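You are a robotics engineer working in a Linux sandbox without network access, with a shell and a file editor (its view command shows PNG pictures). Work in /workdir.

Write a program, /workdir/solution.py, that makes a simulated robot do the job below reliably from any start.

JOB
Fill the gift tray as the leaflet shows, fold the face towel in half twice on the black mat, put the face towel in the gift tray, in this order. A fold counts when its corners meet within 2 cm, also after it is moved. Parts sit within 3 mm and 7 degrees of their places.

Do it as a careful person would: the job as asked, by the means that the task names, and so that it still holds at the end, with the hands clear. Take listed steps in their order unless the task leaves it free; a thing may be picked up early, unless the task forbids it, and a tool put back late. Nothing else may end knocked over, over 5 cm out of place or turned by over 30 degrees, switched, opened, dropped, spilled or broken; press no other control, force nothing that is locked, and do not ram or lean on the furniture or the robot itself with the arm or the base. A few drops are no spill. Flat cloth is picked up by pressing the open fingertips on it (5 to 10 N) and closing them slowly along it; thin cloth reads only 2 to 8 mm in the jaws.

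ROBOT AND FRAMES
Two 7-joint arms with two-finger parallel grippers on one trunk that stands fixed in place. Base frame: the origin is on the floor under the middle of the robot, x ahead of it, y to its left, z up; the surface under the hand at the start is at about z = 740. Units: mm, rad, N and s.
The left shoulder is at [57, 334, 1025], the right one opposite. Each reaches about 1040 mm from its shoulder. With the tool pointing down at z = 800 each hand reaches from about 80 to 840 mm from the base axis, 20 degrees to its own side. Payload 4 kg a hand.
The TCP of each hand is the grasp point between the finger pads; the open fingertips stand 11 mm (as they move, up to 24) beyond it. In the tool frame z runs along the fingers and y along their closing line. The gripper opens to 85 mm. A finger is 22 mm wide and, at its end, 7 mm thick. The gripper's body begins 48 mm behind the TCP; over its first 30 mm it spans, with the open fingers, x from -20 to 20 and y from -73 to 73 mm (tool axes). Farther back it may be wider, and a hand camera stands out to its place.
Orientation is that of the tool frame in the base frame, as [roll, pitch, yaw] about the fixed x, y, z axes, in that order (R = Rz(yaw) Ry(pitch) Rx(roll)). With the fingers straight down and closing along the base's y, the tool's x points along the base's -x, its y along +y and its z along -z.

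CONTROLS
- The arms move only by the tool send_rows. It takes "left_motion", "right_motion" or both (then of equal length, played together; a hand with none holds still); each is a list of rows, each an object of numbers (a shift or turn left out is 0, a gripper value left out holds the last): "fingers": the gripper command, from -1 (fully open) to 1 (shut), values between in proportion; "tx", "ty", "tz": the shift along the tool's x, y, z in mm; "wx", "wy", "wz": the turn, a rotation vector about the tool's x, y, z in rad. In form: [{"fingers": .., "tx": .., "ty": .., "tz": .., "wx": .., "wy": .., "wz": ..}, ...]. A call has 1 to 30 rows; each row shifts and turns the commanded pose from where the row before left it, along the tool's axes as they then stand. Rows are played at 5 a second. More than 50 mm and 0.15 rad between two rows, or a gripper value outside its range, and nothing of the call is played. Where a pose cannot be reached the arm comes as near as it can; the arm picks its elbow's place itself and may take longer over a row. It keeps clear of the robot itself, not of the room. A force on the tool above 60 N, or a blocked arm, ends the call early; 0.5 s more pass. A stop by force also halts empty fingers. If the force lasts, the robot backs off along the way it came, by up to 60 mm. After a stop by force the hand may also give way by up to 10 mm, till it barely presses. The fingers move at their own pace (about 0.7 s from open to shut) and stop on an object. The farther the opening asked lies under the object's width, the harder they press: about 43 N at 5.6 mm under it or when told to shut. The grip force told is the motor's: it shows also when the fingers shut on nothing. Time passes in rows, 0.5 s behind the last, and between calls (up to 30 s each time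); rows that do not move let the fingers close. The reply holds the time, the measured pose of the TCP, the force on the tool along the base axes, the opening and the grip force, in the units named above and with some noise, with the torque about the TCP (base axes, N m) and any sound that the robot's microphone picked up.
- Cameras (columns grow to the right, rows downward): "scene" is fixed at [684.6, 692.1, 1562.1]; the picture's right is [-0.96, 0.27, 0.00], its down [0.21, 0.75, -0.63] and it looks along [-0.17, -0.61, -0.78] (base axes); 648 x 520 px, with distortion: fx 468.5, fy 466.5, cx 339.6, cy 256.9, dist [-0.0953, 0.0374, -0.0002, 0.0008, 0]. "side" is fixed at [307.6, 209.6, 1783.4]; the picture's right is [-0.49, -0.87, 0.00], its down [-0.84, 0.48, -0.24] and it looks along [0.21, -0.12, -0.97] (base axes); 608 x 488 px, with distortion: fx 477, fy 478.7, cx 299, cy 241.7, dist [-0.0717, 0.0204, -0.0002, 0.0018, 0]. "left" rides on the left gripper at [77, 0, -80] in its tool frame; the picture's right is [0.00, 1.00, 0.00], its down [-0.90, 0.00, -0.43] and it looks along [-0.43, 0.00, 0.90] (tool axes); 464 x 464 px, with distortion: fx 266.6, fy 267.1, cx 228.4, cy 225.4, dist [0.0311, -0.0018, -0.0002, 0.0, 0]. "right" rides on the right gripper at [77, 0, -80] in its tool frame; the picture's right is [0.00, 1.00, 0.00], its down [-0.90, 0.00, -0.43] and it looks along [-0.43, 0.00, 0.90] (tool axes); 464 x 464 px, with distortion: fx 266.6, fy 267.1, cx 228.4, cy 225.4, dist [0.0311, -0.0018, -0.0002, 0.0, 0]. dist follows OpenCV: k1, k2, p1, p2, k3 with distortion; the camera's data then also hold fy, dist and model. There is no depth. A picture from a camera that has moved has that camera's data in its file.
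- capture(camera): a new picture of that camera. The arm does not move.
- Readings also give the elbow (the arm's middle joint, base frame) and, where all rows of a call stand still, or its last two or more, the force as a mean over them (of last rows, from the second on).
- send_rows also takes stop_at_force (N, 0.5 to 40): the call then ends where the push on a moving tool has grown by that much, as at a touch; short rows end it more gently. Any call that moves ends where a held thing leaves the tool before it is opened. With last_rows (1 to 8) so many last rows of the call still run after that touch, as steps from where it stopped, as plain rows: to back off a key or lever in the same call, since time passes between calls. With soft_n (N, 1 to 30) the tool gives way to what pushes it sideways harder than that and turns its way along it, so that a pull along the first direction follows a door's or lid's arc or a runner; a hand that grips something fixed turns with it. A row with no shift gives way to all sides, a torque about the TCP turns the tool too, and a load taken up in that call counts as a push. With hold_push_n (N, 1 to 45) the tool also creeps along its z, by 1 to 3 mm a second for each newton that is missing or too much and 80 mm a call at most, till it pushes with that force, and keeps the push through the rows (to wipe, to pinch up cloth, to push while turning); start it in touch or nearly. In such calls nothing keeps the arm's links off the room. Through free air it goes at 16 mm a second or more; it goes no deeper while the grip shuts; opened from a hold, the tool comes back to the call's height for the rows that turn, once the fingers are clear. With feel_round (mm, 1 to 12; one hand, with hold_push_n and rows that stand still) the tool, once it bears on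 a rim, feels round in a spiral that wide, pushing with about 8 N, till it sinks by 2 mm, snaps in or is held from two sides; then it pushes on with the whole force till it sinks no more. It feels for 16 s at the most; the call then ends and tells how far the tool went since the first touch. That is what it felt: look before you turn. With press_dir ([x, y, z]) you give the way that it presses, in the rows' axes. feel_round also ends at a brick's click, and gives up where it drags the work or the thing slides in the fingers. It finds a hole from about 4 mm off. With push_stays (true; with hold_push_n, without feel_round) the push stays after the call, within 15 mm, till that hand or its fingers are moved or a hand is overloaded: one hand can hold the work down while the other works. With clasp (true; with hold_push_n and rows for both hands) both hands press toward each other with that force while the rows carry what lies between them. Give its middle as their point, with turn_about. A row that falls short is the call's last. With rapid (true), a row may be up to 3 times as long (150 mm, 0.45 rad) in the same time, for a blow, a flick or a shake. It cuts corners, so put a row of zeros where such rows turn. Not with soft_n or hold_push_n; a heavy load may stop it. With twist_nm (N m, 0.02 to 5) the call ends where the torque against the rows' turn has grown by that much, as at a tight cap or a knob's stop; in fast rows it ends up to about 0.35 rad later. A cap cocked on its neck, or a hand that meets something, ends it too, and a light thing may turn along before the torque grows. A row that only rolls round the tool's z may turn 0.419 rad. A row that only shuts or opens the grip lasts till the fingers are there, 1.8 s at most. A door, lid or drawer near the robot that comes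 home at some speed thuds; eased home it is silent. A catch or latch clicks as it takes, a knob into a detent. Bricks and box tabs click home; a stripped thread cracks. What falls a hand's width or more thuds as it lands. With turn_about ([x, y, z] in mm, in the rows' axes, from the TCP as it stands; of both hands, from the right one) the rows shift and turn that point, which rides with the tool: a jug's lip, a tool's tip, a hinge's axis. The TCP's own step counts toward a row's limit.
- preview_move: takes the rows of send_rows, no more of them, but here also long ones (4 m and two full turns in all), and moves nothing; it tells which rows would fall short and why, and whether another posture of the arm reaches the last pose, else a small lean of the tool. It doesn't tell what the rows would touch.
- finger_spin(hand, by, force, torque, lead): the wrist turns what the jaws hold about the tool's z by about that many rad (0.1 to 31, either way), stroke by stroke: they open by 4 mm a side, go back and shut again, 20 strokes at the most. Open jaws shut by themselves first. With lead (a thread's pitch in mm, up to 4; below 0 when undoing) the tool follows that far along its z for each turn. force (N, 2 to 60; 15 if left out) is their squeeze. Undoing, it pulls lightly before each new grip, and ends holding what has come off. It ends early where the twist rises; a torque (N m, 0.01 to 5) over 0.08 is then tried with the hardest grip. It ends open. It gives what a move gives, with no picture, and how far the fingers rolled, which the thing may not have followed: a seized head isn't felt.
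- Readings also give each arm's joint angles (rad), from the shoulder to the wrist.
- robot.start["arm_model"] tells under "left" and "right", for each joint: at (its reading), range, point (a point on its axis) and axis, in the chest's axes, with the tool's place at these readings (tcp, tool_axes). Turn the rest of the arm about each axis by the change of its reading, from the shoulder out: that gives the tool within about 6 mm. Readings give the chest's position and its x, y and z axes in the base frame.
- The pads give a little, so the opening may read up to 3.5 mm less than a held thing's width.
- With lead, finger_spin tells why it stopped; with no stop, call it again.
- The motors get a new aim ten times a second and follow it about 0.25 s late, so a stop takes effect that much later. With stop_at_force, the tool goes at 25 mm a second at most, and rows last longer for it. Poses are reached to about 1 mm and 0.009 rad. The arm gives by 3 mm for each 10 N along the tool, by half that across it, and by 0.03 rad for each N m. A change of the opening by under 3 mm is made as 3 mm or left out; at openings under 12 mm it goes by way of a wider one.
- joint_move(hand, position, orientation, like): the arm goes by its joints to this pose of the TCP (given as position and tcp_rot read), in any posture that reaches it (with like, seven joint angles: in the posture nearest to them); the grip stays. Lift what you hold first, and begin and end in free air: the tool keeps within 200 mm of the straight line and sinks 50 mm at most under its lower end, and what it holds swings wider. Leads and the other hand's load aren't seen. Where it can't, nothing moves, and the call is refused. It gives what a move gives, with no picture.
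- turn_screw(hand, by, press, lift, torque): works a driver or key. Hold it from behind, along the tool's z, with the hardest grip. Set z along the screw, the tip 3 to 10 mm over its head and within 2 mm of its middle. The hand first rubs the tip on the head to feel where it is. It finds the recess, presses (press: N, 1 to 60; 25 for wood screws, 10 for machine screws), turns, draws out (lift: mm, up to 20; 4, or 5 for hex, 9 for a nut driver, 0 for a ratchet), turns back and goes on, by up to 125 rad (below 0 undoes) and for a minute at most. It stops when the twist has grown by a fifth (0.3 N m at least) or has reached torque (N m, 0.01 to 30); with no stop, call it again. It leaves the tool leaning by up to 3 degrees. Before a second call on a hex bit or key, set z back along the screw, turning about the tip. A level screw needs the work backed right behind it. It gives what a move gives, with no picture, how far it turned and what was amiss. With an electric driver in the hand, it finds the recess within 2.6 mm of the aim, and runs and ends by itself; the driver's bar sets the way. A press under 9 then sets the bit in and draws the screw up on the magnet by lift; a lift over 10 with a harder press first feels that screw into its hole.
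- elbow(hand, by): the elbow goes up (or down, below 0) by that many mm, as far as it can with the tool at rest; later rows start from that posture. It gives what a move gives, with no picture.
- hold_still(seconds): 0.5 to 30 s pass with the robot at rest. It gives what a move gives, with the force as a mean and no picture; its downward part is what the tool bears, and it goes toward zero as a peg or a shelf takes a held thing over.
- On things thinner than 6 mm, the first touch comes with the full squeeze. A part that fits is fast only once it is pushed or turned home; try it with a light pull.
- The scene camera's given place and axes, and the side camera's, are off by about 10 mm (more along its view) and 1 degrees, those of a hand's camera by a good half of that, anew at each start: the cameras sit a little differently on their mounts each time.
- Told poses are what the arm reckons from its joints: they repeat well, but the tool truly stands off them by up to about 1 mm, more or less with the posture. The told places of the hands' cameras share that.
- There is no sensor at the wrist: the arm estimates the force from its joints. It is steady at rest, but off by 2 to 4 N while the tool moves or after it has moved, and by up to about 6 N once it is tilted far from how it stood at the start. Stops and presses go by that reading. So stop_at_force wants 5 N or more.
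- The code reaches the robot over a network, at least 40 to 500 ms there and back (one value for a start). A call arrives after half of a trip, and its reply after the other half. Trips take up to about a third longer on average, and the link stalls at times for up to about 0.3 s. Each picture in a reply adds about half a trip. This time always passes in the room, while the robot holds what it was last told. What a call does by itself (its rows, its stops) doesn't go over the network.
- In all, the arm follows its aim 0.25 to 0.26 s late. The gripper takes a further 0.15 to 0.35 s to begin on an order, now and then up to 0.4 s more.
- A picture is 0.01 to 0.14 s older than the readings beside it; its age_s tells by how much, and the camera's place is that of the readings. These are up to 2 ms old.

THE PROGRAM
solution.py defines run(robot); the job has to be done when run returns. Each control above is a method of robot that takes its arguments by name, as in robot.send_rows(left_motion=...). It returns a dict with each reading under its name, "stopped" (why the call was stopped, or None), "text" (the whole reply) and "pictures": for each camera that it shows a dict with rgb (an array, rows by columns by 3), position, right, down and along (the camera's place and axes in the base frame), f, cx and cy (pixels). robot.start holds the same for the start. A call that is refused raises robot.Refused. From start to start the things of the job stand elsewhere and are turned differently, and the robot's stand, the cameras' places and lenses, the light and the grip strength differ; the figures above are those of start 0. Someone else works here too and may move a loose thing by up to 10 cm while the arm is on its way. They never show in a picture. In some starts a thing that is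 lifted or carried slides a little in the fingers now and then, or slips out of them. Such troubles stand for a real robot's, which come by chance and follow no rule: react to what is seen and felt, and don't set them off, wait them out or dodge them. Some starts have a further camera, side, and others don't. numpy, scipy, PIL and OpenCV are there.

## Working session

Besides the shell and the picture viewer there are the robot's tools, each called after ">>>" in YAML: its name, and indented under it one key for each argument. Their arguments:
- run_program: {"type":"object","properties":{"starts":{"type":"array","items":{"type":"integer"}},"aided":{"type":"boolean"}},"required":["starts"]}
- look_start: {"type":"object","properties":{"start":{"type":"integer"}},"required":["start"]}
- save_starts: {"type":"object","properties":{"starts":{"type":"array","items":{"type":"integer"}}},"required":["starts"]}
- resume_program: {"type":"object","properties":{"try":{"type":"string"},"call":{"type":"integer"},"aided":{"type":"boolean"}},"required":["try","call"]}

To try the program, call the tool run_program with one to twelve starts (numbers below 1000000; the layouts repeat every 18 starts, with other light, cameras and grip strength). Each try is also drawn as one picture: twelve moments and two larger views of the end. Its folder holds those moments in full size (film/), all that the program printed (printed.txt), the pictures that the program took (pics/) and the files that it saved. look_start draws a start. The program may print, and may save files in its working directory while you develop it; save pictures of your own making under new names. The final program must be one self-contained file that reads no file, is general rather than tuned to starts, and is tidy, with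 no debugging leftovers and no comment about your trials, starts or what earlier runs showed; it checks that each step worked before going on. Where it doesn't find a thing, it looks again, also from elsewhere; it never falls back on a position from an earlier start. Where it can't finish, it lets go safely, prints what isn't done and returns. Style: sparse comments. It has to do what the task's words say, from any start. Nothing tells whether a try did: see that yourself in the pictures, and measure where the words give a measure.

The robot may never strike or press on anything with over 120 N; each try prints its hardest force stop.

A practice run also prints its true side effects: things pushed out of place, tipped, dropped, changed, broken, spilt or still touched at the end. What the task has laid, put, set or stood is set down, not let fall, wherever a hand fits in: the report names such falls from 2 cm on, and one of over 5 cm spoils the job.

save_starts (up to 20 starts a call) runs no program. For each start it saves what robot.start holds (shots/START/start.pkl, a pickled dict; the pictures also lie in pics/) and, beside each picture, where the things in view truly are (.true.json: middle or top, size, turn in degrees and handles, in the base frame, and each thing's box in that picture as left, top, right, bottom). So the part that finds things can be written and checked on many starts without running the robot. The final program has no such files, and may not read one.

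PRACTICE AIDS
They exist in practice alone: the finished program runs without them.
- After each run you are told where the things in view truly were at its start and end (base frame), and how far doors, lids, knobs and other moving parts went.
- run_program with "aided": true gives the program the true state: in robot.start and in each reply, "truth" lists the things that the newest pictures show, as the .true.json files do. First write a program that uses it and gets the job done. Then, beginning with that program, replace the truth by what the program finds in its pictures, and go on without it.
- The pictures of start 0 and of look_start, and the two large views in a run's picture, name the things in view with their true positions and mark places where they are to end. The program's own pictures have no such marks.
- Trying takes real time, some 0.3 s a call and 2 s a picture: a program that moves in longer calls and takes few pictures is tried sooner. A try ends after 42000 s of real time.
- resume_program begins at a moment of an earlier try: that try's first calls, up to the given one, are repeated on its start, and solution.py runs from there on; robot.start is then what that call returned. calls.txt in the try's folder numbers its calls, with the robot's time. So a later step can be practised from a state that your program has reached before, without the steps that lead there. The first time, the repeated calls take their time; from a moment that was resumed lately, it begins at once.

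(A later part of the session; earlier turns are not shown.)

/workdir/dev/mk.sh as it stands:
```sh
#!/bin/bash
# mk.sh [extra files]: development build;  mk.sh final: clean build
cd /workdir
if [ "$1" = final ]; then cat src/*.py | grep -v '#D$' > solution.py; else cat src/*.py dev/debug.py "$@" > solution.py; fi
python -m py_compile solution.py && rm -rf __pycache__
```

```bash
cd /workdir && cat src/i_fold.py src/e_room.py
```

```text
# ---------------------------------------------------------------- folding the towel

# Folded once, as each hand sees it while it holds the edge. The slight skew
# makes up for the upper layer's lead in the second fold.
HELD_WIDTH = {"left": 129.0, "right": 133.0}
STRIP_WIDTH = 125.0
PACKET_LENGTH = 182.0
UNROLL = 41.0       # how far beyond the fingers a held edge comes to lie
PINCH_LINE = 52.0   # of the folded towel's pinches, from its open side


def shifted(q, xy):
    return q + np.r_[xy, 0, 0, 0, 0]


def arc(start, end, height):
    return [raised(start + (end - start) * (1 - np.cos(angle)) / 2, height * np.sin(angle))
            for angle in np.linspace(0.5, PI, 8)]


def folded_axes(outline):
    """A point of the line on which a folded towel is pinched, and the directions away from its open side and left."""
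    (back, left), _ = outline.axes()
    return outline.centre + (PINCH_LINE - outline.reach(outline.centre, -back, 150)) * back, back, left


class Folder:
    def __init__(self, table):
        self.table, self.hands, self.cloth = table, table.hands, Cloth(table)
        self.spreader = Spreader(self.cloth)
        self.folds, self.place = 0, None

    def finish(self):
        self.table.refresh()
        self.table.cloth = np.zeros((0, 2))
        for _ in range(20):
            try:
                if self.advance():
                    return
            except Trouble as trouble:
                print("face towel:", trouble)
                self.cloth.let_go()
        raise Trouble("the face towel does not lie folded in the tray")

    def advance(self):
        """Take the towel one step on. True once it lies folded in the tray."""
        if self.folds == 0:
            return self.first_fold(self.spreader.spread())
        outline = self.inspect()
        if self.folds == 1:
            return self.second_fold(outline)
        if box_gap(self.table.tray, TRAY_SIZE, outline.centre) > 0:
            return self.put_in_tray(outline)
        if box_gap(self.bay(), BAY_SIZE, outline.points).max() > 0:
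            return self.slide(outline.centre, self.bay()[:2])
        return True

    def bay(self):
        return np.r_[to_base(self.table.tray, (BAY_X, 0, -BAY_DEPTH)), self.table.tray[3:]]

    def inspect(self):
        """The towel's outline, if it is as it should be after the folds made so far."""
        cloth, folds, self.folds = self.cloth, self.folds, 0
        for _ in range(2):
            outline = cloth.overview(self.place + (40, 0), 1010, 742 + 8 * folds, cloth.nearer_hand(self.place))
            near, self.place = norm(outline.centre - self.place) < 40, outline.centre
            if near and outline.seen.all():
                break
        ways, size = outline.axes()
        short, long = ways[np.argsort(size)]
        length = outline.width(outline.centre, long)
        widths = np.array([outline.width(outline.centre + y * (length / 2 - 35) * long, short) for y in (-1, 1)])
        log(("", "STRIP", "PACKET")[folds], size, length, widths, outline.area / np.prod(size), fold_truth())  #D
        if not (abs(length - (TOWEL_LONG + 5, PACKET_LENGTH)[folds - 1]) < 22
                and np.abs(widths - STRIP_WIDTH).max() < 8 + 10 * folds and outline.area > 0.85 * np.prod(size)):
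            raise Trouble("its corners do not meet")
        self.folds = folds
        return outline

    def creep(self, back, misses):
        """Bring the held edge on until misses() tells that it is where it belongs."""
        for _ in range(3):
            seen = misses()
            rest = {side: np.clip(np.nan_to_num(miss), 0, 30) for side, miss in seen.items()}
            log("   creep", *seen.values(), *[self.hands.pose(side)[:2] for side in seen], towel_truth())  #D
            if max(rest.values()) < 3.5:
                return
            here = {side: self.hands.pose(side) for side in rest}
            there = {side: shifted(here[side], -miss * back) for side, miss in rest.items()}
            self.cloth.sweep([{side: raised((here[side] + there[side]) / 2, 16) for side in rest}, there], 8)

    def first_fold(self, outline):
        """Bring the far corners onto the near ones."""
        cloth, hands = self.cloth, self.hands
        (back, left), _ = outline.axes()
        for side, xy in zip(SIDES, outline.box()[[2, 1]]):
            cloth.take_corner(side, outline.corner_near(xy, 22), -SIGN[side] * left)
        left = unit(hands.pose("left")[:2] - hands.pose("right")[:2])
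        back = -across(left)
        taut = {side: shifted(at_height(hands.pose(side), PINCH_Z + 13), 10 * back) for side in SIDES}
        cloth.move(taut, 8)
        cloth.move({side: arc(q, shifted(q, (UNROLL + 42 - TOWEL_SHORT) * back), 78) for side, q in taut.items()}, 15)

        def miss(side):
            line = hands.pose(side)[:2] - 18 * SIGN[side] * left
            return 2 * (cloth.outline(side, self.table.floor_at(line) + 4).width(line, back) - HELD_WIDTH[side])

        self.creep(back, lambda: {side: miss(side) for side in SIDES})
        self.folds, self.place = 1, (hands.pose("left")[:2] + hands.pose("right")[:2]) / 2 + 25 * back
        log("folding", hands.pose("left")[:3], hands.pose("right")[:3])  #D
        cloth.release(*SIDES)

    def second_fold(self, strip):
        """Bring the left end onto the right one."""
        cloth, hands = self.cloth, self.hands
        line, back, left = folded_axes(strip)
        cloth.pinch("left", Pinch(line + (strip.reach(line, left) - 16) * left, -back, 44.0, 2, -0.1 * left))
        log("   pinched", towel_truth(hands))  #D

        # Drawing it a little to the left leaves room for a hand between it and the gifts.
        end = line + (14 - strip.reach(line, -left)) * left
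        room = min(part.gap(q, flat(end, q[2] + 20)) for part, q in self.table.places.items())
        pull = np.clip(80 - room, 4, 30) * left
        start = shifted(raised(hands.pose("left"), 8), pull)
        corner = end + pull - PINCH_LINE * back

        def path():
            return arc(start, pose(corner + PINCH_LINE * back + (UNROLL + 10) * left, PINCH_Z + 26, start[3]), 108)

        def miss():
            return cloth.outline("left", 749).reach(hands.pose("left")[:2] - 20 * heading(start[3]), -left) - UNROLL

        cloth.move({"left": [start] + path()[:5]}, 18)
        seen = cloth.outline("left").corner_near(corner, 25)
        log("   lower corner", corner, seen, towel_truth())  #D
        corner = seen.place if seen else corner
        cloth.move({"left": path()[5:]}, 15)
        self.creep(left, lambda: {"left": miss()})
        log("folding", hands.pose("left")[:3])  #D
        self.folds, self.place = 2, hands.pose("left")[:2] + 50 * left + 12 * back
        cloth.release("left")

    def put_in_tray(self, packet):
        """Take the towel by its four corners and lay it in the bay, the closed end towards the gifts."""
        cloth, hands, table, tilt = self.cloth, self.hands, self.table, 0.28
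        line, back, left = folded_axes(packet)
        pinch = Pinch(line - (packet.reach(line, -left) - 22) * left, -back, 56.0, 5, tilt * left)
        table.find_tray_again()
        table.make_room("right", pinch.place, packet.centre)
        cloth.pinch("right", pinch)
        log("   pinched", towel_truth(hands), fold_truth())  #D
        start = hands.pose("right")
        cloth.move({"right": [shifted(raised(start, 150 * np.sin(angle)), 130 * (1 - np.cos(angle)) * left)
                              for angle in (0.4, 0.8, 1.2)] + [shifted(raised(start, 280), 110 * left)]}, 20)

        def over_bay(x, z):
            bay = self.bay()
            yaws = wrist_yaws("right", bay, start[3] + bay[3] - angle_of(left))
            yaw = yaws[0] if len(yaws) else nearest_yaw("right", bay, start[3])
            return pose(bay[:2] + x * heading(bay[3]), bay[2] + 24 + z, yaw, tilt * heading(bay[3]))

        cloth.move({"right": over_bay(75, 270)}, 25)
        log("   hanging", towel_truth(hands), fold_truth())  #D
        cloth.move({"right": [over_bay(75, 165)] + [over_bay(100 - 136 * np.sin(angle), 14 + 135 * np.cos(angle))
                                                    for angle in np.linspace(0.3, PI / 2, 5)]}, 14)
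        log("   laid", hands.read("right", "ft_force"), towel_truth(hands), fold_truth())  #D
        self.place = self.bay()[:2]
        cloth.release("right")

    def slide(self, xy, goal):
        """Press the fingertips lightly on the folded towel and move it."""
        hands = self.hands
        q = self.cloth.pinch_pose("right", Pinch(xy, heading(self.table.tray[3]), 40.0))[1]
        hands.travel({"right": raised(q, 70)}, 880, {"right": 40.0})
        hands.move({"right": q}, step=4, stop_at_force=5)
        hands.move({"right": shifted(raised(hands.pose("right"), 1), goal - xy)}, step=4)
        hands.move({"right": at_height(hands.pose("right"), 880)})
        self.place = goal


# ---------------------------------------------------------------- the table

HIGH_Z = 1060.0     # clear of everything on the table
OVER_Z = 915.0      # clear of everything in the work area
# The work area, from the middle of the mat. The leaflet leans back behind it.
AREA_FRONT, AREA_BACK, AREA_LEFT, AREA_RIGHT = -230.0, 205.0, 375.0, -520.0
LEAFLET_LEFT = 220.0
TOWEL_TINT = (39, 68, 0.22, 0.25)


class Table:
    """What is known of the things on the table, and the looking that keeps it up to date."""

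    def __init__(self, hands):
        self.hands = hands
        self.mat = self.tray = None
        self.places = {}
        self.filled = []
        self.cloth = np.zeros((0, 2))

    # -- room

    def pocket(self, part):
        """The pose of a part in its pocket."""
        return np.r_[to_base(self.tray, (POCKET_X, part.pocket_y, -POCKET_DEPTH)), self.tray[3:]]

    def floor_at(self, xy):
        local = to_local(self.tray, flat(xy, self.tray[2]))[..., :2]
        in_bay = box_gap(pose((BAY_X, 0), 0), BAY_SIZE, local) < 0
        return np.where(box_gap(self.tray, TRAY_SIZE, xy) < 0, self.tray[2] - BAY_DEPTH * in_bay,
                        np.where(box_gap(self.mat, MAT_SIZE, xy) < 0, MAT_Z, TABLE_Z))[()]

    def border_gap(self, points, thing=None):
        """Distance of points from what stands round the work area, which widens to take in a thing."""
        x, y, z = np.moveaxis(points - np.r_[self.mat[:2], TABLE_Z], -1, 0)
        back, left, beside = AREA_BACK, AREA_LEFT, LEAFLET_LEFT
        if thing is not None:
            tx, ty = thing[:2] - self.mat[:2]
            left = max(left, ty + 45)
            if tx > back + 50 and ty > 100:
                beside = min(beside, ty - 30)
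            elif ty < beside:
                back = max(back, tx + 25)
        leaflet = np.maximum.reduce([0.9 * (back + 0.48 * z - x), y - beside, z - 275])
        return np.minimum.reduce([leaflet, np.maximum(left - y, z - 160), np.maximum(y - AREA_RIGHT, z - 90)])

    def tray_gap(self, points):
        local = to_local(self.tray, points)
        return np.maximum.reduce([box_gap(np.zeros(6), TRAY_SIZE, local[:, :2]), local[:, 2],
                                  -box_gap(pose((BAY_X, 0), 0), BAY_SIZE, local[:, :2])])

    def gap(self, points, part=None, leeway=0.0):
        """Distance of points from everything but the table and that part."""
        gaps = [self.border_gap(points, self.places.get(part)) + leeway, self.tray_gap(points)]
        gaps += [other.gap(q, points) for other, q in self.places.items() if other is not part]
        if len(self.cloth):
            beside = norm(points[:, None, :2] - self.cloth).min(1)
            gaps.append(np.maximum(beside + 4, points[:, 2] - TABLE_Z - 45))
        return np.min(gaps, 0)

    # -- looking

    def outlook(self, side, xy, z=HIGH_Z, yaw=0.0, back=0.0):
        """A pose to look from, lifted until the hand is clear of what stands round the work area."""
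        yaw = nearest_yaw(side, xy, yaw)
        place = np.asarray(xy) - back * heading(yaw)
        q = pose(place, z, nearest_yaw(side, place, yaw))
        while q[2] < HIGH_Z and self.border_gap(to_base(leaned(side, q), gripper_points(OPEN))).min() < 12:
            q = raised(q, 20)
        return q

    def look_from(self, goals, height=OVER_Z):
        self.hands.travel(goals, height, dict.fromkeys((side for side in goals if not self.hands.holds(side)), OPEN), 80)
        return {side: self.hands.look(side) for side in goals}

    def make_room(self, side, *places):
        """Take the other hand away from where this one is to work."""
        other = OTHER[side]
        least = max(SIGN[other] * place[1] for place in places) + 330
        if SIGN[other] * self.hands.pose(other)[1] < least - 20:
            xy = (min(self.mat[0] - 70, 450), SIGN[other] * max(least, 200))
            self.hands.travel({other: self.outlook(other, xy)}, OVER_Z)

    def survey(self):
        """Find the mat and the tray, and by their edges how the cameras sit on the hands."""
        views = {side: [] for side in SIDES}
        for x, y in ((430, 215), (520, 170), (330, 280), (500, 330)):
            goals = {side: self.outlook(side, (x, y * SIGN[side]), 1130) for side in SIDES}
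            for side, view in self.look_from(goals, HIGH_Z).items():
                views[side].append(view)
            self.mat = find_mat(views["left"] + views["right"])
            self.tray = find_tray(views["right"][-1:], self.filled)
            if self.mat is not None and self.tray is not None and self.calibrate():
                return
        raise Trouble("the mat or the tray is not to be seen")

    def calibrate(self):
        views = {side: [] for side in SIDES}
        pockets = to_base(self.tray, (POCKET_X - 40, 0, 0))[:2]
        turns = azimuth("right", pockets) - np.array([0.1, 1.6, 3.1, 4.6])
        for offset, left_yaw, right_yaw, z in zip(((-60, 230), (60, 200), (0, 200), (150, 230)),
                                                  (0, PI / 2, PI, 0.6), turns, (990, 930, 990, 930)):
            goals = {"left": self.outlook("left", self.mat[:2] + offset, HIGH_Z, left_yaw),
                     "right": self.outlook("right", pockets, z, right_yaw)}
            for side, view in self.look_from(goals).items():
                views[side].append(view)
        mount_spread = (6, 6, 6, 0.012, 0.012, 0.012)
        self.mat, mat_share = fit_outline(views["left"], mat_outline, self.mat, (10, 10, 0.1, 0.05, 1e-4, 1e-4),
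                                          (10, 6, 4, 2, 2), mount_spread)
        self.tray, share = fit_outline(views["right"], tray_outline(self.filled),
                                       at_height(self.tray, tray_top(self.mat, self.tray)),
                                       (10, 10, 0.05, 0.05, 0.01, 0.01), (12, 8, 5, 3, 2, 2), mount_spread)
        log("calibrated", self.mat, self.tray, mat_share, share, *self.hands.mount.values())  #D
        if mat_share < 0.6 or share < 0.75:
            self.hands.mount["left"][:] = self.hands.mount["right"][:] = 0
            return False
        self.spot_parts(views["left"])
        return True

    def follow_tray(self, view, hidden=()):
        """Bring the tray's pose up to date from a view. False if it does not show the tray."""
        def fit(start, spread, reaches):
            parts = [part.hull(carried(self.pocket(part), self.tray, start)) for part in self.filled]
            return fit_outline([view.without([*parts, *hidden])], tray_outline(self.filled), start, spread, reaches)

        tray, share = fit(self.tray, (3, 3, 0.02, 0.02, 2e-4, 2e-4), (5, 3, 2))
        if share < 0.62 and (found := find_tray([view], self.filled)) is not None:
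            tray, share = fit(at_height(found, tray_top(self.mat, found)), (3, 3, 0.02, 0.02, 0.005, 0.005), (4, 2, 2))
        log("tray", tray, share, tray_error(tray))  #D
        if share < 0.62:
            return False
        self.tray = tray
        self.places.update({part: self.pocket(part) for part in self.filled})
        return True

    def find_tray_again(self):
        for shift in ((0, 0), (-60, 80), (60, -80)):
            goal = self.outlook("right", self.tray[:2] + shift, 1100, back=40)
            self.make_room("right", goal)
            if self.follow_tray(self.look_from({"right": goal})["right"]):
                return
        raise Trouble("the tray is not to be seen")

    def refresh(self):
        """Look over the whole work area again."""
        goals = {"left": self.outlook("left", self.mat[:2] + (-70, 190), 1080),
                 "right": self.outlook("right", (self.tray[0] - 50, min(self.tray[1], self.mat[1] - 230)))}
        views = list(self.look_from(goals).values())
        if not self.follow_tray(views[1]):
            self.find_tray_again()
        grid = Grid(self.mat[:2] - 330, self.mat[:2] + 330, 6)
        yellow, _ = grid.plan(views, lambda view: view.tint(*TOWEL_TINT), TABLE_Z + 10)
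        mask = cv2.morphologyEx((yellow > 0.4).astype(np.uint8), cv2.MORPH_OPEN, np.ones((3, 3)))
        mask[box_gap(self.tray, TRAY_SIZE, grid.xy) < 15] = 0
        self.cloth = grid.xy[::2, ::2][mask[::2, ::2] > 0]
        return views

    # -- parts

    def last_seen(self, part):
        return part.middle(self.places[part])[:2] if part in self.places else None

    def sightings(self, views, part, tilts, known):
        """(score, pose) of what looks like the part, the likeliest first."""
        seeds = [xy for xy in blob_places(views, part) if AREA_FRONT - 10 < xy[0] - self.mat[0] < 430
                 and AREA_RIGHT + 30 < xy[1] - self.mat[1] < 470]
        if known is not None:
            seeds = [known] + sorted(seeds, key=lambda xy: norm(xy - known))
        found = []
        for xy in seeds[:7]:
            score, q = max((best_shift(views, part, part.resting(stance, xy, self.floor_at(xy)), 15, 3)
                            for stance in part.stances(tilts)), key=lambda item: item[0])
            if score > 0.1:
                score = (score + fit_part(views, part, q)[1]) / 2
                found.append((score - (0 if known is None else min(norm(part.middle(q)[:2] - known), 300) / 1500), q))
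        return sorted(found, key=lambda item: -item[0])

    def spot_parts(self, views):
        """Note where the loose parts stand."""
        for part in PARTS:
            if part not in self.filled and is_upright(self.places.get(part, np.zeros(6))):
                for score, q in self.sightings(views, part, [0], self.last_seen(part))[:1]:
                    log("spot", part.name, score, q, error(part, q))  #D
                    if score > 0.35:
                        self.places[part] = q

    def views_round(self, side, xy, yaws, z=OVER_Z):
        goals = [self.outlook(side, xy, z, yaw, back=55) for yaw in yaws]
        self.make_room(side, *goals)
        return [self.look_from({side: goal})[side] for goal in goals]

    def stance_in(self, views, part, xy):
        """(score, pose) of a part near xy that may stand, lie or lean, also on top of something."""
        floor = self.floor_at(xy)
        tries = [best_shift(views, part, part.resting(stance, xy, floor + lift), 24, 4)
                 for stance in part.stances((0, 0.6, 1.1, PI / 2, 2.0, PI)) for lift in (0, 14, 30)]
        tries.sort(key=lambda item: -item[0])
        kept = []
        for _, q in tries:
            if len(kept) < 7 and all(norm(turn_of(q)[:, 2] - turn_of(other)[:, 2]) > 0.6 or
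                                     (part.box and abs(wrap(q[3] - other[3], PI)) > 0.5) for other in kept):
                kept.append(q)
        fits = []
        for q in kept:
            along = [q + np.r_[turn_of(q)[:, 2] * shift, 0, 0, 0] for shift in ([0] if is_upright(q) else range(-21, 22, 7))]
            q = max(along, key=lambda q: fit_part(views, part, q, (3, 3, 3, 0.15, 0.15, 0.15))[1])
            for _ in range(2):
                q, share = fit_part(views, part, q, (5, 5, 5, 0.2, 0.2, 0.2))
            fits.append(((best_shift(views, part, q, 0, 1)[0] + 2 * share) / 3, q))
        log("   stances", *[f"{s:.2f}/{np.rad2deg(norm(q[4:])):.0f}@{np.rad2deg(angle_of(-q[4:])):.0f}" for s, q in fits])  #D
        return max(fits, key=lambda item: item[0])

    def sits(self, part, views):
        """Whether the views show the part down in its pocket."""
        q = self.pocket(part)
        sunk, proud = (fit_part(views, part, raised(q, lift), (1, 1, 1, 0.01, 0.01, 0.01), True)[1]
                       for lift in (0, POCKET_DEPTH))
        log("   sits", sunk, proud, error(part, q))  #D
        return sunk > max(proud, 0.35)

    def examine(self, part, xy):
        """Look at a place from three sides. True if the part is there; its pose is then noted."""
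        side = min(SIDES, key=lambda side: abs(norm(xy - shoulder(side)[:2]) - 500))
        at_pocket = norm(xy - self.pocket(part)[:2]) < 20
        side = "right" if at_pocket else side
        views = self.views_round(side, xy, azimuth(side, xy) + SIGN[side] * np.array([0.3, 2.1, 4.0]))
        if at_pocket and self.sits(part, views):
            self.places[part] = self.pocket(part)
            return True
        near = [part.middle(q)[:2] for _, q in self.sightings(views, part, (0, PI / 2, PI), xy)]
        score, q = self.stance_in(views, part, next((seen for seen in near if norm(seen - xy) < 90), xy))
        log("examine", part.name, xy, score, q, error(part, q))  #D
        if score > 0.45:
            xy = part.middle(q)[:2]
            standing = is_upright(q) and abs(q[2] - self.floor_at(xy)) < 5
            self.places[part] = pose(xy, self.floor_at(xy), q[3]) if standing else q
        return score > 0.45

    def search(self, part):
        """Find a part that may have been moved or have fallen over, looking from more and more places."""
        views, tried = self.refresh(), [self.pocket(other)[:2] for other in self.filled]
        known = self.last_seen(part)
        for look in range(10):
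            if look:
                offset = np.array([(80, -60)[look % 2], (320, 220, 170)[look % 3]])
                goals = {side: self.outlook(side, self.mat[:2] + offset * (1, SIGN[side]), 1020 if look < 3 else 940,
                                            SIGN[side] * (look * 1.75 % 5.5)) for side in SIDES}
                views = views[-2:] + list(self.look_from(goals).values())
            for score, q in self.sightings(views, part, (0, PI / 2, PI), known)[:3]:
                xy = part.middle(q)[:2]
                log("  sighting", score, xy, error(part, q))  #D
                if score > (0.15 if look > 1 else 0.3) and all(norm(xy - other) > 18 for other in tried):
                    tried.append(xy)
                    if self.examine(part, xy):
                        return
        raise Trouble("it is not to be seen")
```

```bash
cd /workdir && cat src/f_fill.py
```

```text
# ---------------------------------------------------------------- filling the tray

CARRY_Z = 845.0     # of a carried part's lowest point


@dataclass(frozen=True)
class Grip:
    side: str
    hand: np.ndarray
    width: float
    swing: float = 0.0      # the turn about the closing line that stands the part up


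def hand_at(place, yaw, lean, sway=0.0):
    """A hand that leans about its closing line and sways across it."""
    return np.r_[place, yaw, lean * heading(yaw) + sway * across(heading(yaw))]


def turned(hand, by, swing=0.0):
    ahead = heading(hand[3])
    return hand_at(hand[:3], hand[3] + by, hand[4:] @ ahead + swing, hand[4:] @ across(ahead))


def cheapest(options):
    return min(options, key=lambda option: option[0], default=(np.inf, None))


class Filler:
    def __init__(self, table):
        self.table, self.hands = table, table.hands
        self.held = self.spot = None

    def fill(self):
        for part in PARTS:
            unsure = False
            for _ in range(16):
                if part in self.table.filled:
                    break
                try:
                    self.advance(part, unsure)
                    unsure = not is_upright(self.table.places[part])
                except Trouble as trouble:
                    print(f"{part.name}: {trouble}")
                    unsure = True
                    self.withdraw(part)
            if part not in self.table.filled:
                raise Trouble(f"the {part.name} is not in its pocket")

    def withdraw(self, part):
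        """Bring the hands up after a step has failed, setting down what they still hold."""
        for side in SIDES:
            hands, here = self.hands, self.hands.pose(side)
            if hands.holds(side):
                self.set_aside(side, part)
            elif here[2] < OVER_Z:
                hands.move({side: at_height(here, OVER_Z)}, step=25)

    def advance(self, part, unsure):
        """Take a part one step nearer to its pocket."""
        table = self.table
        if not unsure:
            table.spot_parts(table.refresh())
        if unsure or part not in table.places:
            table.search(part)
            if self.is_seated(part, table.places[part]):
                table.filled.append(part)
                return
        if self.grip_for_pocket(part) is None:
            self.relay(part)
        if (grip := self.grip_for_pocket(part)) is not None:
            self.insert(part, grip)

    def is_seated(self, part, q):
        miss = q[:3] - self.table.pocket(part)[:3]
        return is_upright(q) and norm(miss[:2]) < 4 and abs(miss[2]) < 6

    # -- choosing a grip

    def cost(self, side, hand, width, part):
        """How awkward a hand's pose is; infinite where it cannot be taken up."""
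        if not NEAREST < stretch(side, hand) < REACH:
            return np.inf
        local = gripper_points(width + 20)
        points = to_base(hand, local)
        leeway = np.clip(5 - self.table.border_gap(points, self.table.places.get(part)).min(), 0, 22)
        gap = min(self.table.gap(points, part, leeway).min(), (points[local[:, 2] > 40, 2] - TABLE_Z).min() - 8)
        roll = SIGN[side] * (hand[3] - azimuth(side, hand))
        return np.inf if gap < 1 else 120 / min(gap, 25) + 15 * leeway + 25 * norm(hand[4:]) ** 2 + 0.6 * abs(roll - 1.2)

    def standing_grips(self, side, part, leans, tips):
        """(cost, grip) for the ways to take a standing part with the fingertips that high up it."""
        q = self.table.places[part]
        ways = [(q[3] + PI / 2, PI, part.box[0]), (q[3], PI, part.box[1])] if part.box else [(0, PI / 12, 2 * part.radius)]
        for (yaw, period, width), lean in product(ways, leans):
            for turn in wrist_yaws(side, q, yaw, period):
                hand = hand_at(to_base(q, (0, 0, tips + tip_length(width))), turn, lean)
                yield self.cost(side, hand, width, part) + 15 * abs(lean), Grip(side, hand, width)

    def fallen_grips(self, side, part):
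        """(cost, grip) for the ways to take a fallen part and stand it up, or else only to move it."""
        q = self.table.places[part]
        turn, middle, hull = turn_of(q), part.middle(q), part.hull(q)
        for top in [turn[:, 2], -turn[:, 2], turn[:, 0], -turn[:, 0]] if part.box else [turn[:, 2]]:
            tilt = np.arccos(np.clip(top[2], -1, 1))
            if part.box and tilt > 1.8:
                continue
            swing = tilt - PI / 2 * (tilt > 2.3)
            point = middle - top * (part.height / 2 - min(0.4 * part.height, 28)) * (tilt < 2.3)
            floor = max(self.table.floor_at(point[:2]), hull[:, 2].min())
            ways = [(swing, swing / 2 + more, 0.0) for more in np.arange(-0.25, 0.26, 0.125)]
            ways += product([0.0], np.arange(-0.75, 0.76, 0.25), [0.0] if part.box else np.arange(-0.5, 0.51, 0.25))
            for yaw, (swing, slant, sway) in product(wrist_yaws(side, middle, angle_of(top), PI / (6 if tilt > 2.9 else 1)), ways):
                sense = np.sign(np.cos(yaw - angle_of(top)) + 1e-6)
                hand = hand_at(point, yaw, -sense * slant, sway)
                width = np.ptp(hull @ turn_of(hand)[:, 1])
                low = to_base(hand, gripper_points(width + 20 * abs(sway)))[:, 2].min()
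                hand[:3] = to_base(hand, (0, 0, max(tip_length(width) - 8, (floor + 2 - low) / turn_of(hand)[2, 2])))
                grip = Grip(side, hand, width, sense * swing)
                if (cost := self.cost(side, hand, width, part)) < np.inf:
                    yield cost + self.placing(part, grip)[0] + 90 * (swing == 0), grip

    def grip_for_pocket(self, part):
        """The right hand's grip, if it can take the part straight from above."""
        q = self.table.places[part]
        if not is_upright(q) or abs(q[2] - TABLE_Z) > 8 or stretch("right", pose(q, OVER_Z)) > REACH - 30:
            return None
        cost, grip = cheapest(option for option in self.standing_grips("right", part, [0.0], part.hold_from)
                              if not part.box or option[1].width == part.box[0])
        return grip if cost < 20 else None

    def free_spot(self, part):
        """Where to stand a part so that both hands can get at it."""
        table = self.table
        spots = Grid(table.mat[:2] + (-165, -300), table.mat[:2] + (130, 260), 12).xy.reshape(-1, 2)
        spots = spots[(np.abs(box_gap(table.mat, MAT_SIZE, spots)) > part.radius + 8)
                      & (box_gap(table.tray, TRAY_SIZE, spots) > 0)]
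        room = table.gap(flat(spots, TABLE_Z), part)
        far = np.max([norm(spots - shoulder(side)[:2]) for side in SIDES], 0)
        edge = np.maximum(table.mat[0] - 100 - spots[:, 0], 0)
        return spots[np.argmax(np.minimum(room, 85) - 0.03 * far - np.maximum(far - 640, 0) - 0.1 * edge)]

    def placing(self, part, grip):
        """(cost, hand's pose) to set a part down at the free spot."""
        spot, options = self.spot, []
        for yaw in wrist_yaws(grip.side, spot, grip.hand[3], PI / 8):
            hand = turned(grip.hand, yaw - grip.hand[3], grip.swing)
            q = carried(self.table.places[part], grip.hand, hand)
            hand[:3] += (part.resting(q, spot, self.table.floor_at(spot)) - q)[:3]
            options.append((self.cost(grip.side, hand, grip.width, part) + abs(yaw - grip.hand[3]), hand))
        return cheapest(options)

    # -- moving a part

    def measure(self, part, grip):
        """Look at a part from the side and then along the grip, and return the grip as it then is."""
        table, side = self.table, grip.side
        before = table.places[part]
        aside = SIGN[side] * (1.4 if SIGN[side] * (grip.hand[3] - azimuth(side, grip.hand)) < 1.4 else -1.4)
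        views = table.views_round(side, part.middle(before)[:2], grip.hand[3] + np.array([aside, 0]))
        spins = np.arange(-0.3, 0.31, 0.1) if part.box and is_upright(before) else [0]
        score, q = max((best_shift(views, part, before + [0, 0, 0, spin, 0, 0], 21, 3) for spin in spins),
                       key=lambda item: item[0])
        if is_upright(q) and abs(q[2] - TABLE_Z) < 4:
            q[2] = table.floor_at(q[:2])
        q, share = max((fit_part(views, part, start) for start in (before, best_shift(views, part, q, 3, 1)[1])),
                       key=lambda item: item[1])
        last = min(best_shift(views[-1:], part, q, 3, 3)[0], best_shift(views, part, q, 3, 3)[0])
        log("measure", side, part.name, score, share, last, q, error(part, q))  #D
        if share < 0.3 or last < 0.12:
            raise Trouble("it is not where it was")
        table.places[part] = q
        shift = part.middle(q) - part.middle(before)
        spin = q[3] - before[3] if is_upright(q) else 0.0
        return replace(grip, hand=turned(grip.hand + np.r_[shift, 0, 0, 0], spin))

    def take(self, part, grip):
        """Close the fingers on a part. It is then noted where it is in the hand."""
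        side, hands, q = grip.side, self.hands, self.table.places[part]
        fingers = to_base(grip.hand, gripper_points(grip.width + 20))[:, 2].min()
        over = raised(grip.hand, part.hull(q)[:, 2].max() + 10 - fingers)
        hands.move({side: [at_height(grip.hand, max(OVER_Z, over[2])), over]}, {side: grip.width + 20})
        if hands.move({side: grip.hand}, step=5, stop_at_force=7):
            raise Trouble("something is in the fingers' way")
        hands.settle(side, grip.hand)
        hands.grip({side: 0})
        log("   took", hands.width(side), hands.read(side, "grip_force"))  #D
        if abs(hands.width(side) - grip.width + 1) > (3.5 if is_upright(q) else 9):
            hands.grip({side: min(grip.width + 25, OPEN)})
            raise Trouble("the fingers did not close on it")
        self.held = carried(q, hands.pose(side), np.zeros(6))
        if not part.box or is_upright(q):
            self.held[1] -= part.middle(self.held)[1]

    def held_pose(self, side):
        return carried(self.held, np.zeros(6), self.hands.pose(side))

    def carry(self, side, part, goal):
        """Lift the held part, take it across and bring it down to the hand's goal."""
        hands = self.hands
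        drop = max(-part.hull(carried(self.held, np.zeros(6), q * [0, 0, 0, 1, 1, 1]))[:, 2].min()
                   for q in (hands.pose(side), goal))
        try:
            hands.travel({side: goal}, CARRY_Z + drop)
            test_drop(self, side, part)  #D
        except Slip:
            self.table.places[part] = pose(hands.pose(side), TABLE_Z)
            raise

    def set_down(self, side, part, goal):
        hands, width = self.hands, self.hands.width(side)
        self.carry(side, part, raised(goal, 22))
        hands.move({side: raised(goal, -12)}, step=3.5, stop_at_force=5)
        log("   down", hands.pose(side) - goal)  #D
        q = self.held_pose(side)
        hands.grip({side: width + 20}, 2)
        hands.move({side: at_height(hands.pose(side), OVER_Z)}, step=25)
        xy = part.middle(q)[:2]
        if part.box and abs(turn_of(q)[2, 1]) < 0.2:
            q = pose(xy, 0, angle_of(turn_of(q)[:, 1]) - PI / 2)
        self.table.places[part] = pose(xy, self.table.floor_at(xy), q[3]) if is_upright(q) else q

    def set_aside(self, side, part):
        self.table.places[part], self.spot = self.held_pose(side), self.free_spot(part)
        goal = self.placing(part, Grip(side, self.hands.pose(side), self.hands.width(side)))[1]
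        try:
            self.table.make_room(side, goal)
            self.set_down(side, part, goal)
        except Slip as slip:
            print(f"{part.name}: {slip}")

    def relay(self, part):
        """Stand a part where the right hand can take it from above."""
        self.spot = self.free_spot(part)
        if is_upright(self.table.places[part]):
            options = [option for side in SIDES for option in
                       self.standing_grips(side, part, np.arange(-0.6, 0.61, 0.1), max(20, part.height - 58))]
        else:
            options = [option for side in SIDES for option in self.fallen_grips(side, part)]
        cost, grip = cheapest(options)
        log("relay", part.name, cost, grip and (grip.side, grip.hand, grip.swing))  #D
        if cost == np.inf:
            raise Trouble("neither hand can get at it")
        self.table.make_room(grip.side, self.spot)
        grip = self.measure(part, grip)
        goal = self.placing(part, grip)[1]
        self.take(part, grip)
        self.set_down(grip.side, part, goal)

    def pocket_yaw(self, part):
        """The hand's yaw over a pocket: jaws across the row, and if it may be, the camera over the empty ones."""
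        pocket = self.table.pocket(part)

        def cost(yaw):
            hand = pose(pocket, pocket[2] + part.hold_from + 22, yaw)
            gap = self.table.border_gap(to_base(hand, gripper_points(50))).min()
            return max(25 - gap, 0) + 5 * (np.cos(yaw - pocket[3] - PI / 2) < 0)

        return min(wrist_yaws("right", pocket, pocket[3] + PI / 2, PI), key=cost)

    def over_pocket(self, part, height):
        """The right hand's pose that holds the part's foot that high over the floor of its pocket."""
        pocket = self.table.pocket(part)
        hand = np.r_[0, 0, 0, self.pocket_yaw(part), pocket[4:]]
        hand[:3] = to_base(pocket, (0, 0, height)) - to_base(hand, self.held[:3])
        return hand

    def aim(self, part):
        """Look at the held part and the tray. False if the tray is not where the hand is."""
        view, q = self.hands.look("right"), self.held_pose("right")
        log("   held", error(part, q))  #D
        hull = part.hull(q)
        before = self.table.pocket(part)
        seen = self.table.follow_tray(view, [np.vstack([hull, hull - (0, 0, 6)])])
        return seen and norm(self.table.pocket(part)[:2] - before[:2]) < 4

    def approach(self, part):
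        """Bring the held part just over its pocket."""
        for _ in range(3):
            self.table.make_room("right", self.table.pocket(part))
            self.carry("right", part, self.over_pocket(part, CARRY_Z - self.table.pocket(part)[2]))
            if self.aim(part):
                self.hands.move({"right": self.over_pocket(part, POCKET_DEPTH + 14)}, step=25)
                return self.hands.settle("right", self.over_pocket(part, POCKET_DEPTH + 10))
            self.table.find_tray_again()
        raise Trouble("the tray does not stay in its place")

    def sink(self, part):
        """Lower the held part until it bears on something, and return its height over the pocket's floor."""
        here, home = self.hands.pose("right"), self.over_pocket(part, 0)
        self.hands.move({"right": at_height(here, home[2] - 7)}, step=3, stop_at_force=6)
        log("   in", self.hands.pose("right") - home, self.hands.read("right", "ft_force"))  #D
        return self.hands.pose("right")[2] - home[2]

    def insert(self, part, grip):
        table, hands = self.table, self.hands
        self.take(part, self.measure(part, grip))
        for feel in (False, True):
            self.approach(part)
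            height = self.sink(part)
            if feel and height > 14:
                hands.play({"right": [hands.pose("right")] * 5}, hold_push_n=8, feel_round=4)
                height = self.sink(part)
            if -5 < height <= 14:
                break
        else:
            raise Trouble("it does not go into its pocket")
        hands.grip({"right": grip.width + 14}, 2)
        hands.move({"right": at_height(hands.pose("right"), OVER_Z)}, step=25)
        table.places[part] = table.pocket(part)
        view = hands.look("right")
        table.follow_tray(view, [part.hull(table.places[part])])
        if not table.sits(part, [view]):
            raise Trouble("it does not sit in its pocket")
        table.filled.append(part)
```

```bash
cd /workdir && cat src/c_things.py
```

```text
# ---------------------------------------------------------------- things

@dataclass(frozen=True)
class Part:
    """A gift. Its frame has the origin in the middle of its foot and z along its height."""
    name: str
    profile: tuple      # (height, radius) from foot to top
    tint: tuple         # hue from, hue to, least saturation
    coloured: tuple     # heights between which it has that tint
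    faint: float        # how much of the tint shows below them
    hold_from: float    # height of the fingertips on it
    pocket_y: float
    pocket: tuple       # diameter, or length and width
    box: tuple = None   # length and width, if it is not round

    @property
    def height(self):
        return self.profile[-1][0]

    @property
    def radius(self):
        return max(r for _, r in self.profile)

    def gap(self, q, points):
        """Distance of points from its surface."""
        local = to_local(q, points)
        if self.box:
            side = box_gap(np.zeros(6), self.box, local[..., :2])
        else:
            side = norm(local[..., :2]) - self.radius
        ends = np.abs(local[..., 2] - self.height / 2) - self.height / 2
        return np.hypot(np.maximum(side, 0), np.maximum(ends, 0)) + np.minimum(np.maximum(side, ends), 0)

    def section(self, z):
        if self.box:
            return rectangle(self.box, step=7, inset=2)
        return circle(2 * np.interp(z, *np.transpose(self.profile)), count=20)

    def hull(self, q):
        return to_base(q, np.vstack([flat(self.section(z)[0], z) for z, _ in self.profile]))

    def middle(self, q):
        return to_base(q, (0, 0, self.height / 2))

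    def resting(self, q, xy, floor):
        """q moved so that the part's middle is over xy and it touches the floor."""
        return q + np.r_[xy - self.middle(q)[:2], floor - self.hull(q)[:, 2].min(), 0, 0, 0]

    def stances(self, tilts):
        """Poses at the origin for each way in which it can be turned with one of these tilts."""
        for tilt in tilts:
            if self.box:
                period = {0: PI, PI / 2: PI / 2}.get(tilt, 2 * PI)
                yaws = np.arange(0, period, PI / 8) if tilt <= PI / 2 else []
            else:
                yaws = np.arange(0, 2 * PI, PI / 8) if 0 < tilt < PI else [0.0]
            for yaw in yaws:
                yield pose((0, 0), 0, yaw, tilt * across(heading(yaw)))

    def skin(self):
        """Points of its surface, their normals, and how much of its tint they have."""
        points, normals = [], []
        for z in np.arange(3, self.height, 5.5):
            xy, normal = self.section(z)
            points.append(flat(xy, z))
            normals.append(flat(normal))
        for (z, up), share in product(((0, -1), (self.height, 1)), (0.25, 0.5, 0.7, 0.88)):
            xy = self.section(z)[0] * share
            points.append(flat(xy, z))
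            normals.append(flat(xy * 0, up))
        points = np.vstack(points)
        tinted = np.where(points[:, 2] < self.coloured[0], self.faint, points[:, 2] <= self.coloured[1])
        return points, np.vstack(normals), tinted

    def silhouette(self, view, q):
        """Points, tangents and outward directions of its contour in a view."""
        eye = to_local(q, view.eye)
        up = np.array([0.0, 0.0, 1.0])
        pieces, rings = [], []
        for z, radius in self.profile:
            xy, normal = rectangle(self.box, step=4, inset=0.5) if self.box else circle(2 * radius, count=36)
            rings.append(flat(xy, z))
            pieces.append((rings[-1], flat(across(normal)), flat(normal)))
        for (z0, r0), (z1, r1) in zip(self.profile, self.profile[1:]):
            share = np.linspace(0.1, 0.9, int((z1 - z0) / 3) + 1)[:, None]
            if self.box:
                feet = [np.multiply(self.box, signs) / 2 for signs in product((1, -1), repeat=2)]
            else:
                graze = np.arccos(min(r0 / max(norm(eye[:2]), 1e-3), 1))
                feet = [r0 * heading(angle_of(eye) + side * graze) for side in (1, -1)]
            for foot in feet:
                low, high = np.r_[foot, z0], np.r_[foot * r1 / r0, z1]
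                line = low + share * (high - low)
                pieces.append((line, line * 0 + unit(high - low), line * 0 + flat(unit(foot))))
        points, tangents, outward = (np.vstack(column) for column in zip(*pieces))
        outward = outward + 0.3 * up * np.sign(points[:, 2:] - self.height / 2)
        outward = unit(np.cross(tangents, points - eye)) * np.sign(
            np.sum(np.cross(tangents, points - eye) * outward, 1))[:, None]
        filled = np.zeros(4 * np.array(view.val.shape), np.uint8)
        for pair in zip(rings, rings[1:]):
            corners = np.round(4 * view.project(to_base(q, np.vstack(pair)))).astype(np.int32)
            cv2.fillConvexPoly(filled, cv2.convexHull(corners), 1)
        free = sample(filled, 4 * view.project(to_base(q, points + 0.7 * outward))) == 0
        return points[free], tangents[free], outward[free]


PARTS = (
    Part("face cream jar", ((0, 21), (32, 21), (33, 21.5), (43, 21.4)), (255, 320, 0.15), (32, 44), 0,
         25, 66.7, (42.8,)),
    Part("lip balm", ((0, 8.9), (66.3, 8.9)), (335, 373, 0.25), (48, 67), 0.3, 33, 22.4, (18.7,)),
    Part("wrapped soap", ((0, 25), (50, 25)), (85, 155, 0.12), (0, 50), 0, 27, -8.45, (51.1, 21.6), box=(50, 20)),
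    Part("roll-on perfume", ((0, 11), (56, 11), (57, 10.6), (79.5, 10.6)), (214, 250, 0.22), (44, 56), 0.2,
         38, -39.8, (22.8,)),
    Part("serum bottle", ((0, 14), (49, 14), (57, 9), (70, 8.7), (71, 5.5), (86, 5)), (8, 44, 0.45), (42, 70), 0.1,
         28, -74.65, (28.8,)),
)


def match_scores(views, part, q, shifts):
    """How well the part's colour fits at q moved by each of the shifts; NaN where no view shows it."""
    points, normals, coloured = part.skin()
    turn = turn_of(q)
    total, weights = np.zeros(len(shifts)), np.zeros(len(shifts))
    for view in views:
        placed = to_base(q, points)
        facing = np.maximum(np.sum(normals @ turn.T * unit(view.eye - placed), 1) - 0.1, 0)
        shown = facing > 0
        if not view.sees(placed[shown]).any():
            continue
        rim, _, outward = part.silhouette(view, q)
        around = to_base(q, rim + 4.5 * outward)[::2]
        uv = view.project(np.vstack([placed[shown], around]) + flat(shifts)[:, None])
        tint, clear = sample(view.tint(*part.tint), uv), sample(view.clear, uv)
        count, inner = shown.sum(), facing[shown] * coloured[shown]
        bare = facing[shown] * (coloured[shown] == 0)
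        mean = [np.sum(tint[:, span] * clear[:, span] * w, 1) / (np.sum(clear[:, span] * w, 1) + least)
                for span, w, least in ((np.s_[:count], inner, 1), (np.s_[:count], bare, 10), (np.s_[count:], 1, 1))]
        weight = band(clear[:, :count].mean(1), 0.7, 9, 0.4) * inner.sum() ** 2 / norm(view.eye - q[:3])
        total += weight * (mean[0] - 0.4 * mean[1] - 1.2 * mean[2])
        weights += weight
    return np.where(weights > 0, total / np.maximum(weights, 1e-9), np.nan)


def best_shift(views, part, q, reach, step):
    steps = np.arange(-reach, reach + 0.1, step)
    shifts = np.array(list(product(steps, steps)))
    scores = np.nan_to_num(match_scores(views, part, q, shifts), nan=-1)
    return scores.max(), q + np.r_[shifts[scores.argmax()], 0, 0, 0, 0]


def blob_places(views, part):
    """Rough places of the patches of a part's colour that are about its size."""
    places = []
    for view in views:
        mask = ((view.tint(*part.tint) > 0.4) & (view.clear > 0)).astype(np.uint8)
        _, _, stats, centres = cv2.connectedComponentsWithStats(
            cv2.morphologyEx(mask, cv2.MORPH_CLOSE, np.ones((3, 3))))
        for area, centre in zip(stats[1:, cv2.CC_STAT_AREA], centres[1:]):
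            place = view.on_plane(centre, TABLE_Z + np.mean(part.coloured))[0]
            size = area * ((place - view.eye) @ view.axes[2] / view.lens[0, 0]) ** 2
            if area > 3 and 0.015 < size / (2 * part.radius * part.height) < 2.2:
                places.append((size, place[:2]))
    kept = []
    for _, xy in sorted(places, key=lambda item: -item[0]):
        if all(norm(xy - other) > 12 for other in kept):
            kept.append(xy)
    return kept


def is_upright(q):
    return norm(q[4:]) < 0.2


def fit_part(views, part, q, spread=None, rims_only=False):
    """The pose refined by the part's edges, and the share of them that is seen."""
    def outline(view, at):
        points, tangents, outward = part.silhouette(view, at)
        used = (tangents[:, 2] == 0) & (points[:, 2] > 0) | (not rims_only)
        yield view.rgb, points[used], tangents[used], outward[used]

    if spread is None:
        spread = (5, 5, 0.01, 0.2, 1e-4, 1e-4) if is_upright(q) else (5, 5, 4, 0.15, 0.15, 0.15)
    return fit_outline(views, outline, q, np.multiply(spread, (1, 1, 1, 1 if part.box else 1e-4, 1, 1)), (4, 2.5, 2))


def find_mat(views):
    grid = Grid((150, -450), (950, 550), 5)
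    val, seen = grid.plan(views, lambda view: view.val / np.percentile(view.val[view.clear > 0], 85), MAT_Z)
    sat, _ = grid.plan(views, lambda view: view.sat, MAT_Z)
    likeness = np.clip((0.6 - val) / 0.12, -1, 1) * seen * (sat < 0.25)
    score, xy, yaw = find_rectangle(grid, likeness.astype(np.float32), MAT_SIZE, np.arange(-0.3, 0.31, 0.05))
    return pose(xy, MAT_Z, yaw) if score > 0.4 else None


def mat_outline(view, q):
    points, normals = rectangle(MAT_SIZE, step=8)
    bare = np.max([sample(view.sat, view.project(to_base(q, flat(points + normals * out)))) for out in (-12, 12)], 0)
    points, normals = points[bare < 0.2], normals[bare < 0.2]
    yield view.val, flat(points), flat(across(normals)), flat(normals)


def tray_top(mat, tray):
    """The height of the tray's top, which is a little more where it stands partly on the mat."""
    rim = to_base(tray, flat(rectangle(TRAY_SIZE, step=20)[0]))[:, :2]
    return TABLE_Z + TRAY_HEIGHT + 1.5 * (box_gap(mat, MAT_SIZE, rim) < 0).any()


def tray_outline(filled):
    """The tray's edges for fit_outline, without the pockets of the parts in `filled`."""
    def outline(view, q):
        eye = to_local(q, view.eye)[:2]
        shapes = []
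        for size, centre, image in ((TRAY_SIZE, (0, 0), view.rgb), (BAY_SIZE, (BAY_X, 0), view.val)):
            points, normals = rectangle(size, centre, step=10)
            far = np.sum((points - eye) * normals, 1) > 10
            shapes.append((image, points[far], normals[far]))
        for part in PARTS:
            centre = (POCKET_X, part.pocket_y)
            if part not in filled:
                shapes.append((view.val, *(rectangle(part.pocket, centre, step=4) if part.box
                                           else circle(part.pocket[0], centre))))
        for image, points, normals in shapes:
            yield image, flat(points), flat(across(normals)), flat(normals)

    return outline


def find_tray(views, filled):
    grid = Grid((150, -750), (950, 300), 4)
    top = TABLE_Z + TRAY_HEIGHT
    wood, seen = grid.plan(views, lambda view: view.tint(20, 50, 0.2, 0.2) * band(view.sat, -9, 0.62, 0.1), top - 8)
    score, xy, yaw = find_rectangle(grid, ((2 * wood - 1) * seen).astype(np.float32), TRAY_SIZE,
                                    np.arange(0, PI, 0.05))
    if score < 0.5:
        return None
    fits = [fit_outline(views, tray_outline(filled), pose(xy, top + 1, yaw + flip),
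                        (10, 10, 3, 0.05, 0.003, 0.003), (8, 5, 3, 2)) for flip in (0, PI)]
    return max(fits, key=lambda fit: fit[1])[0]
```

```bash
cd /workdir && dev/mk.sh
```

```text
(no output)
```

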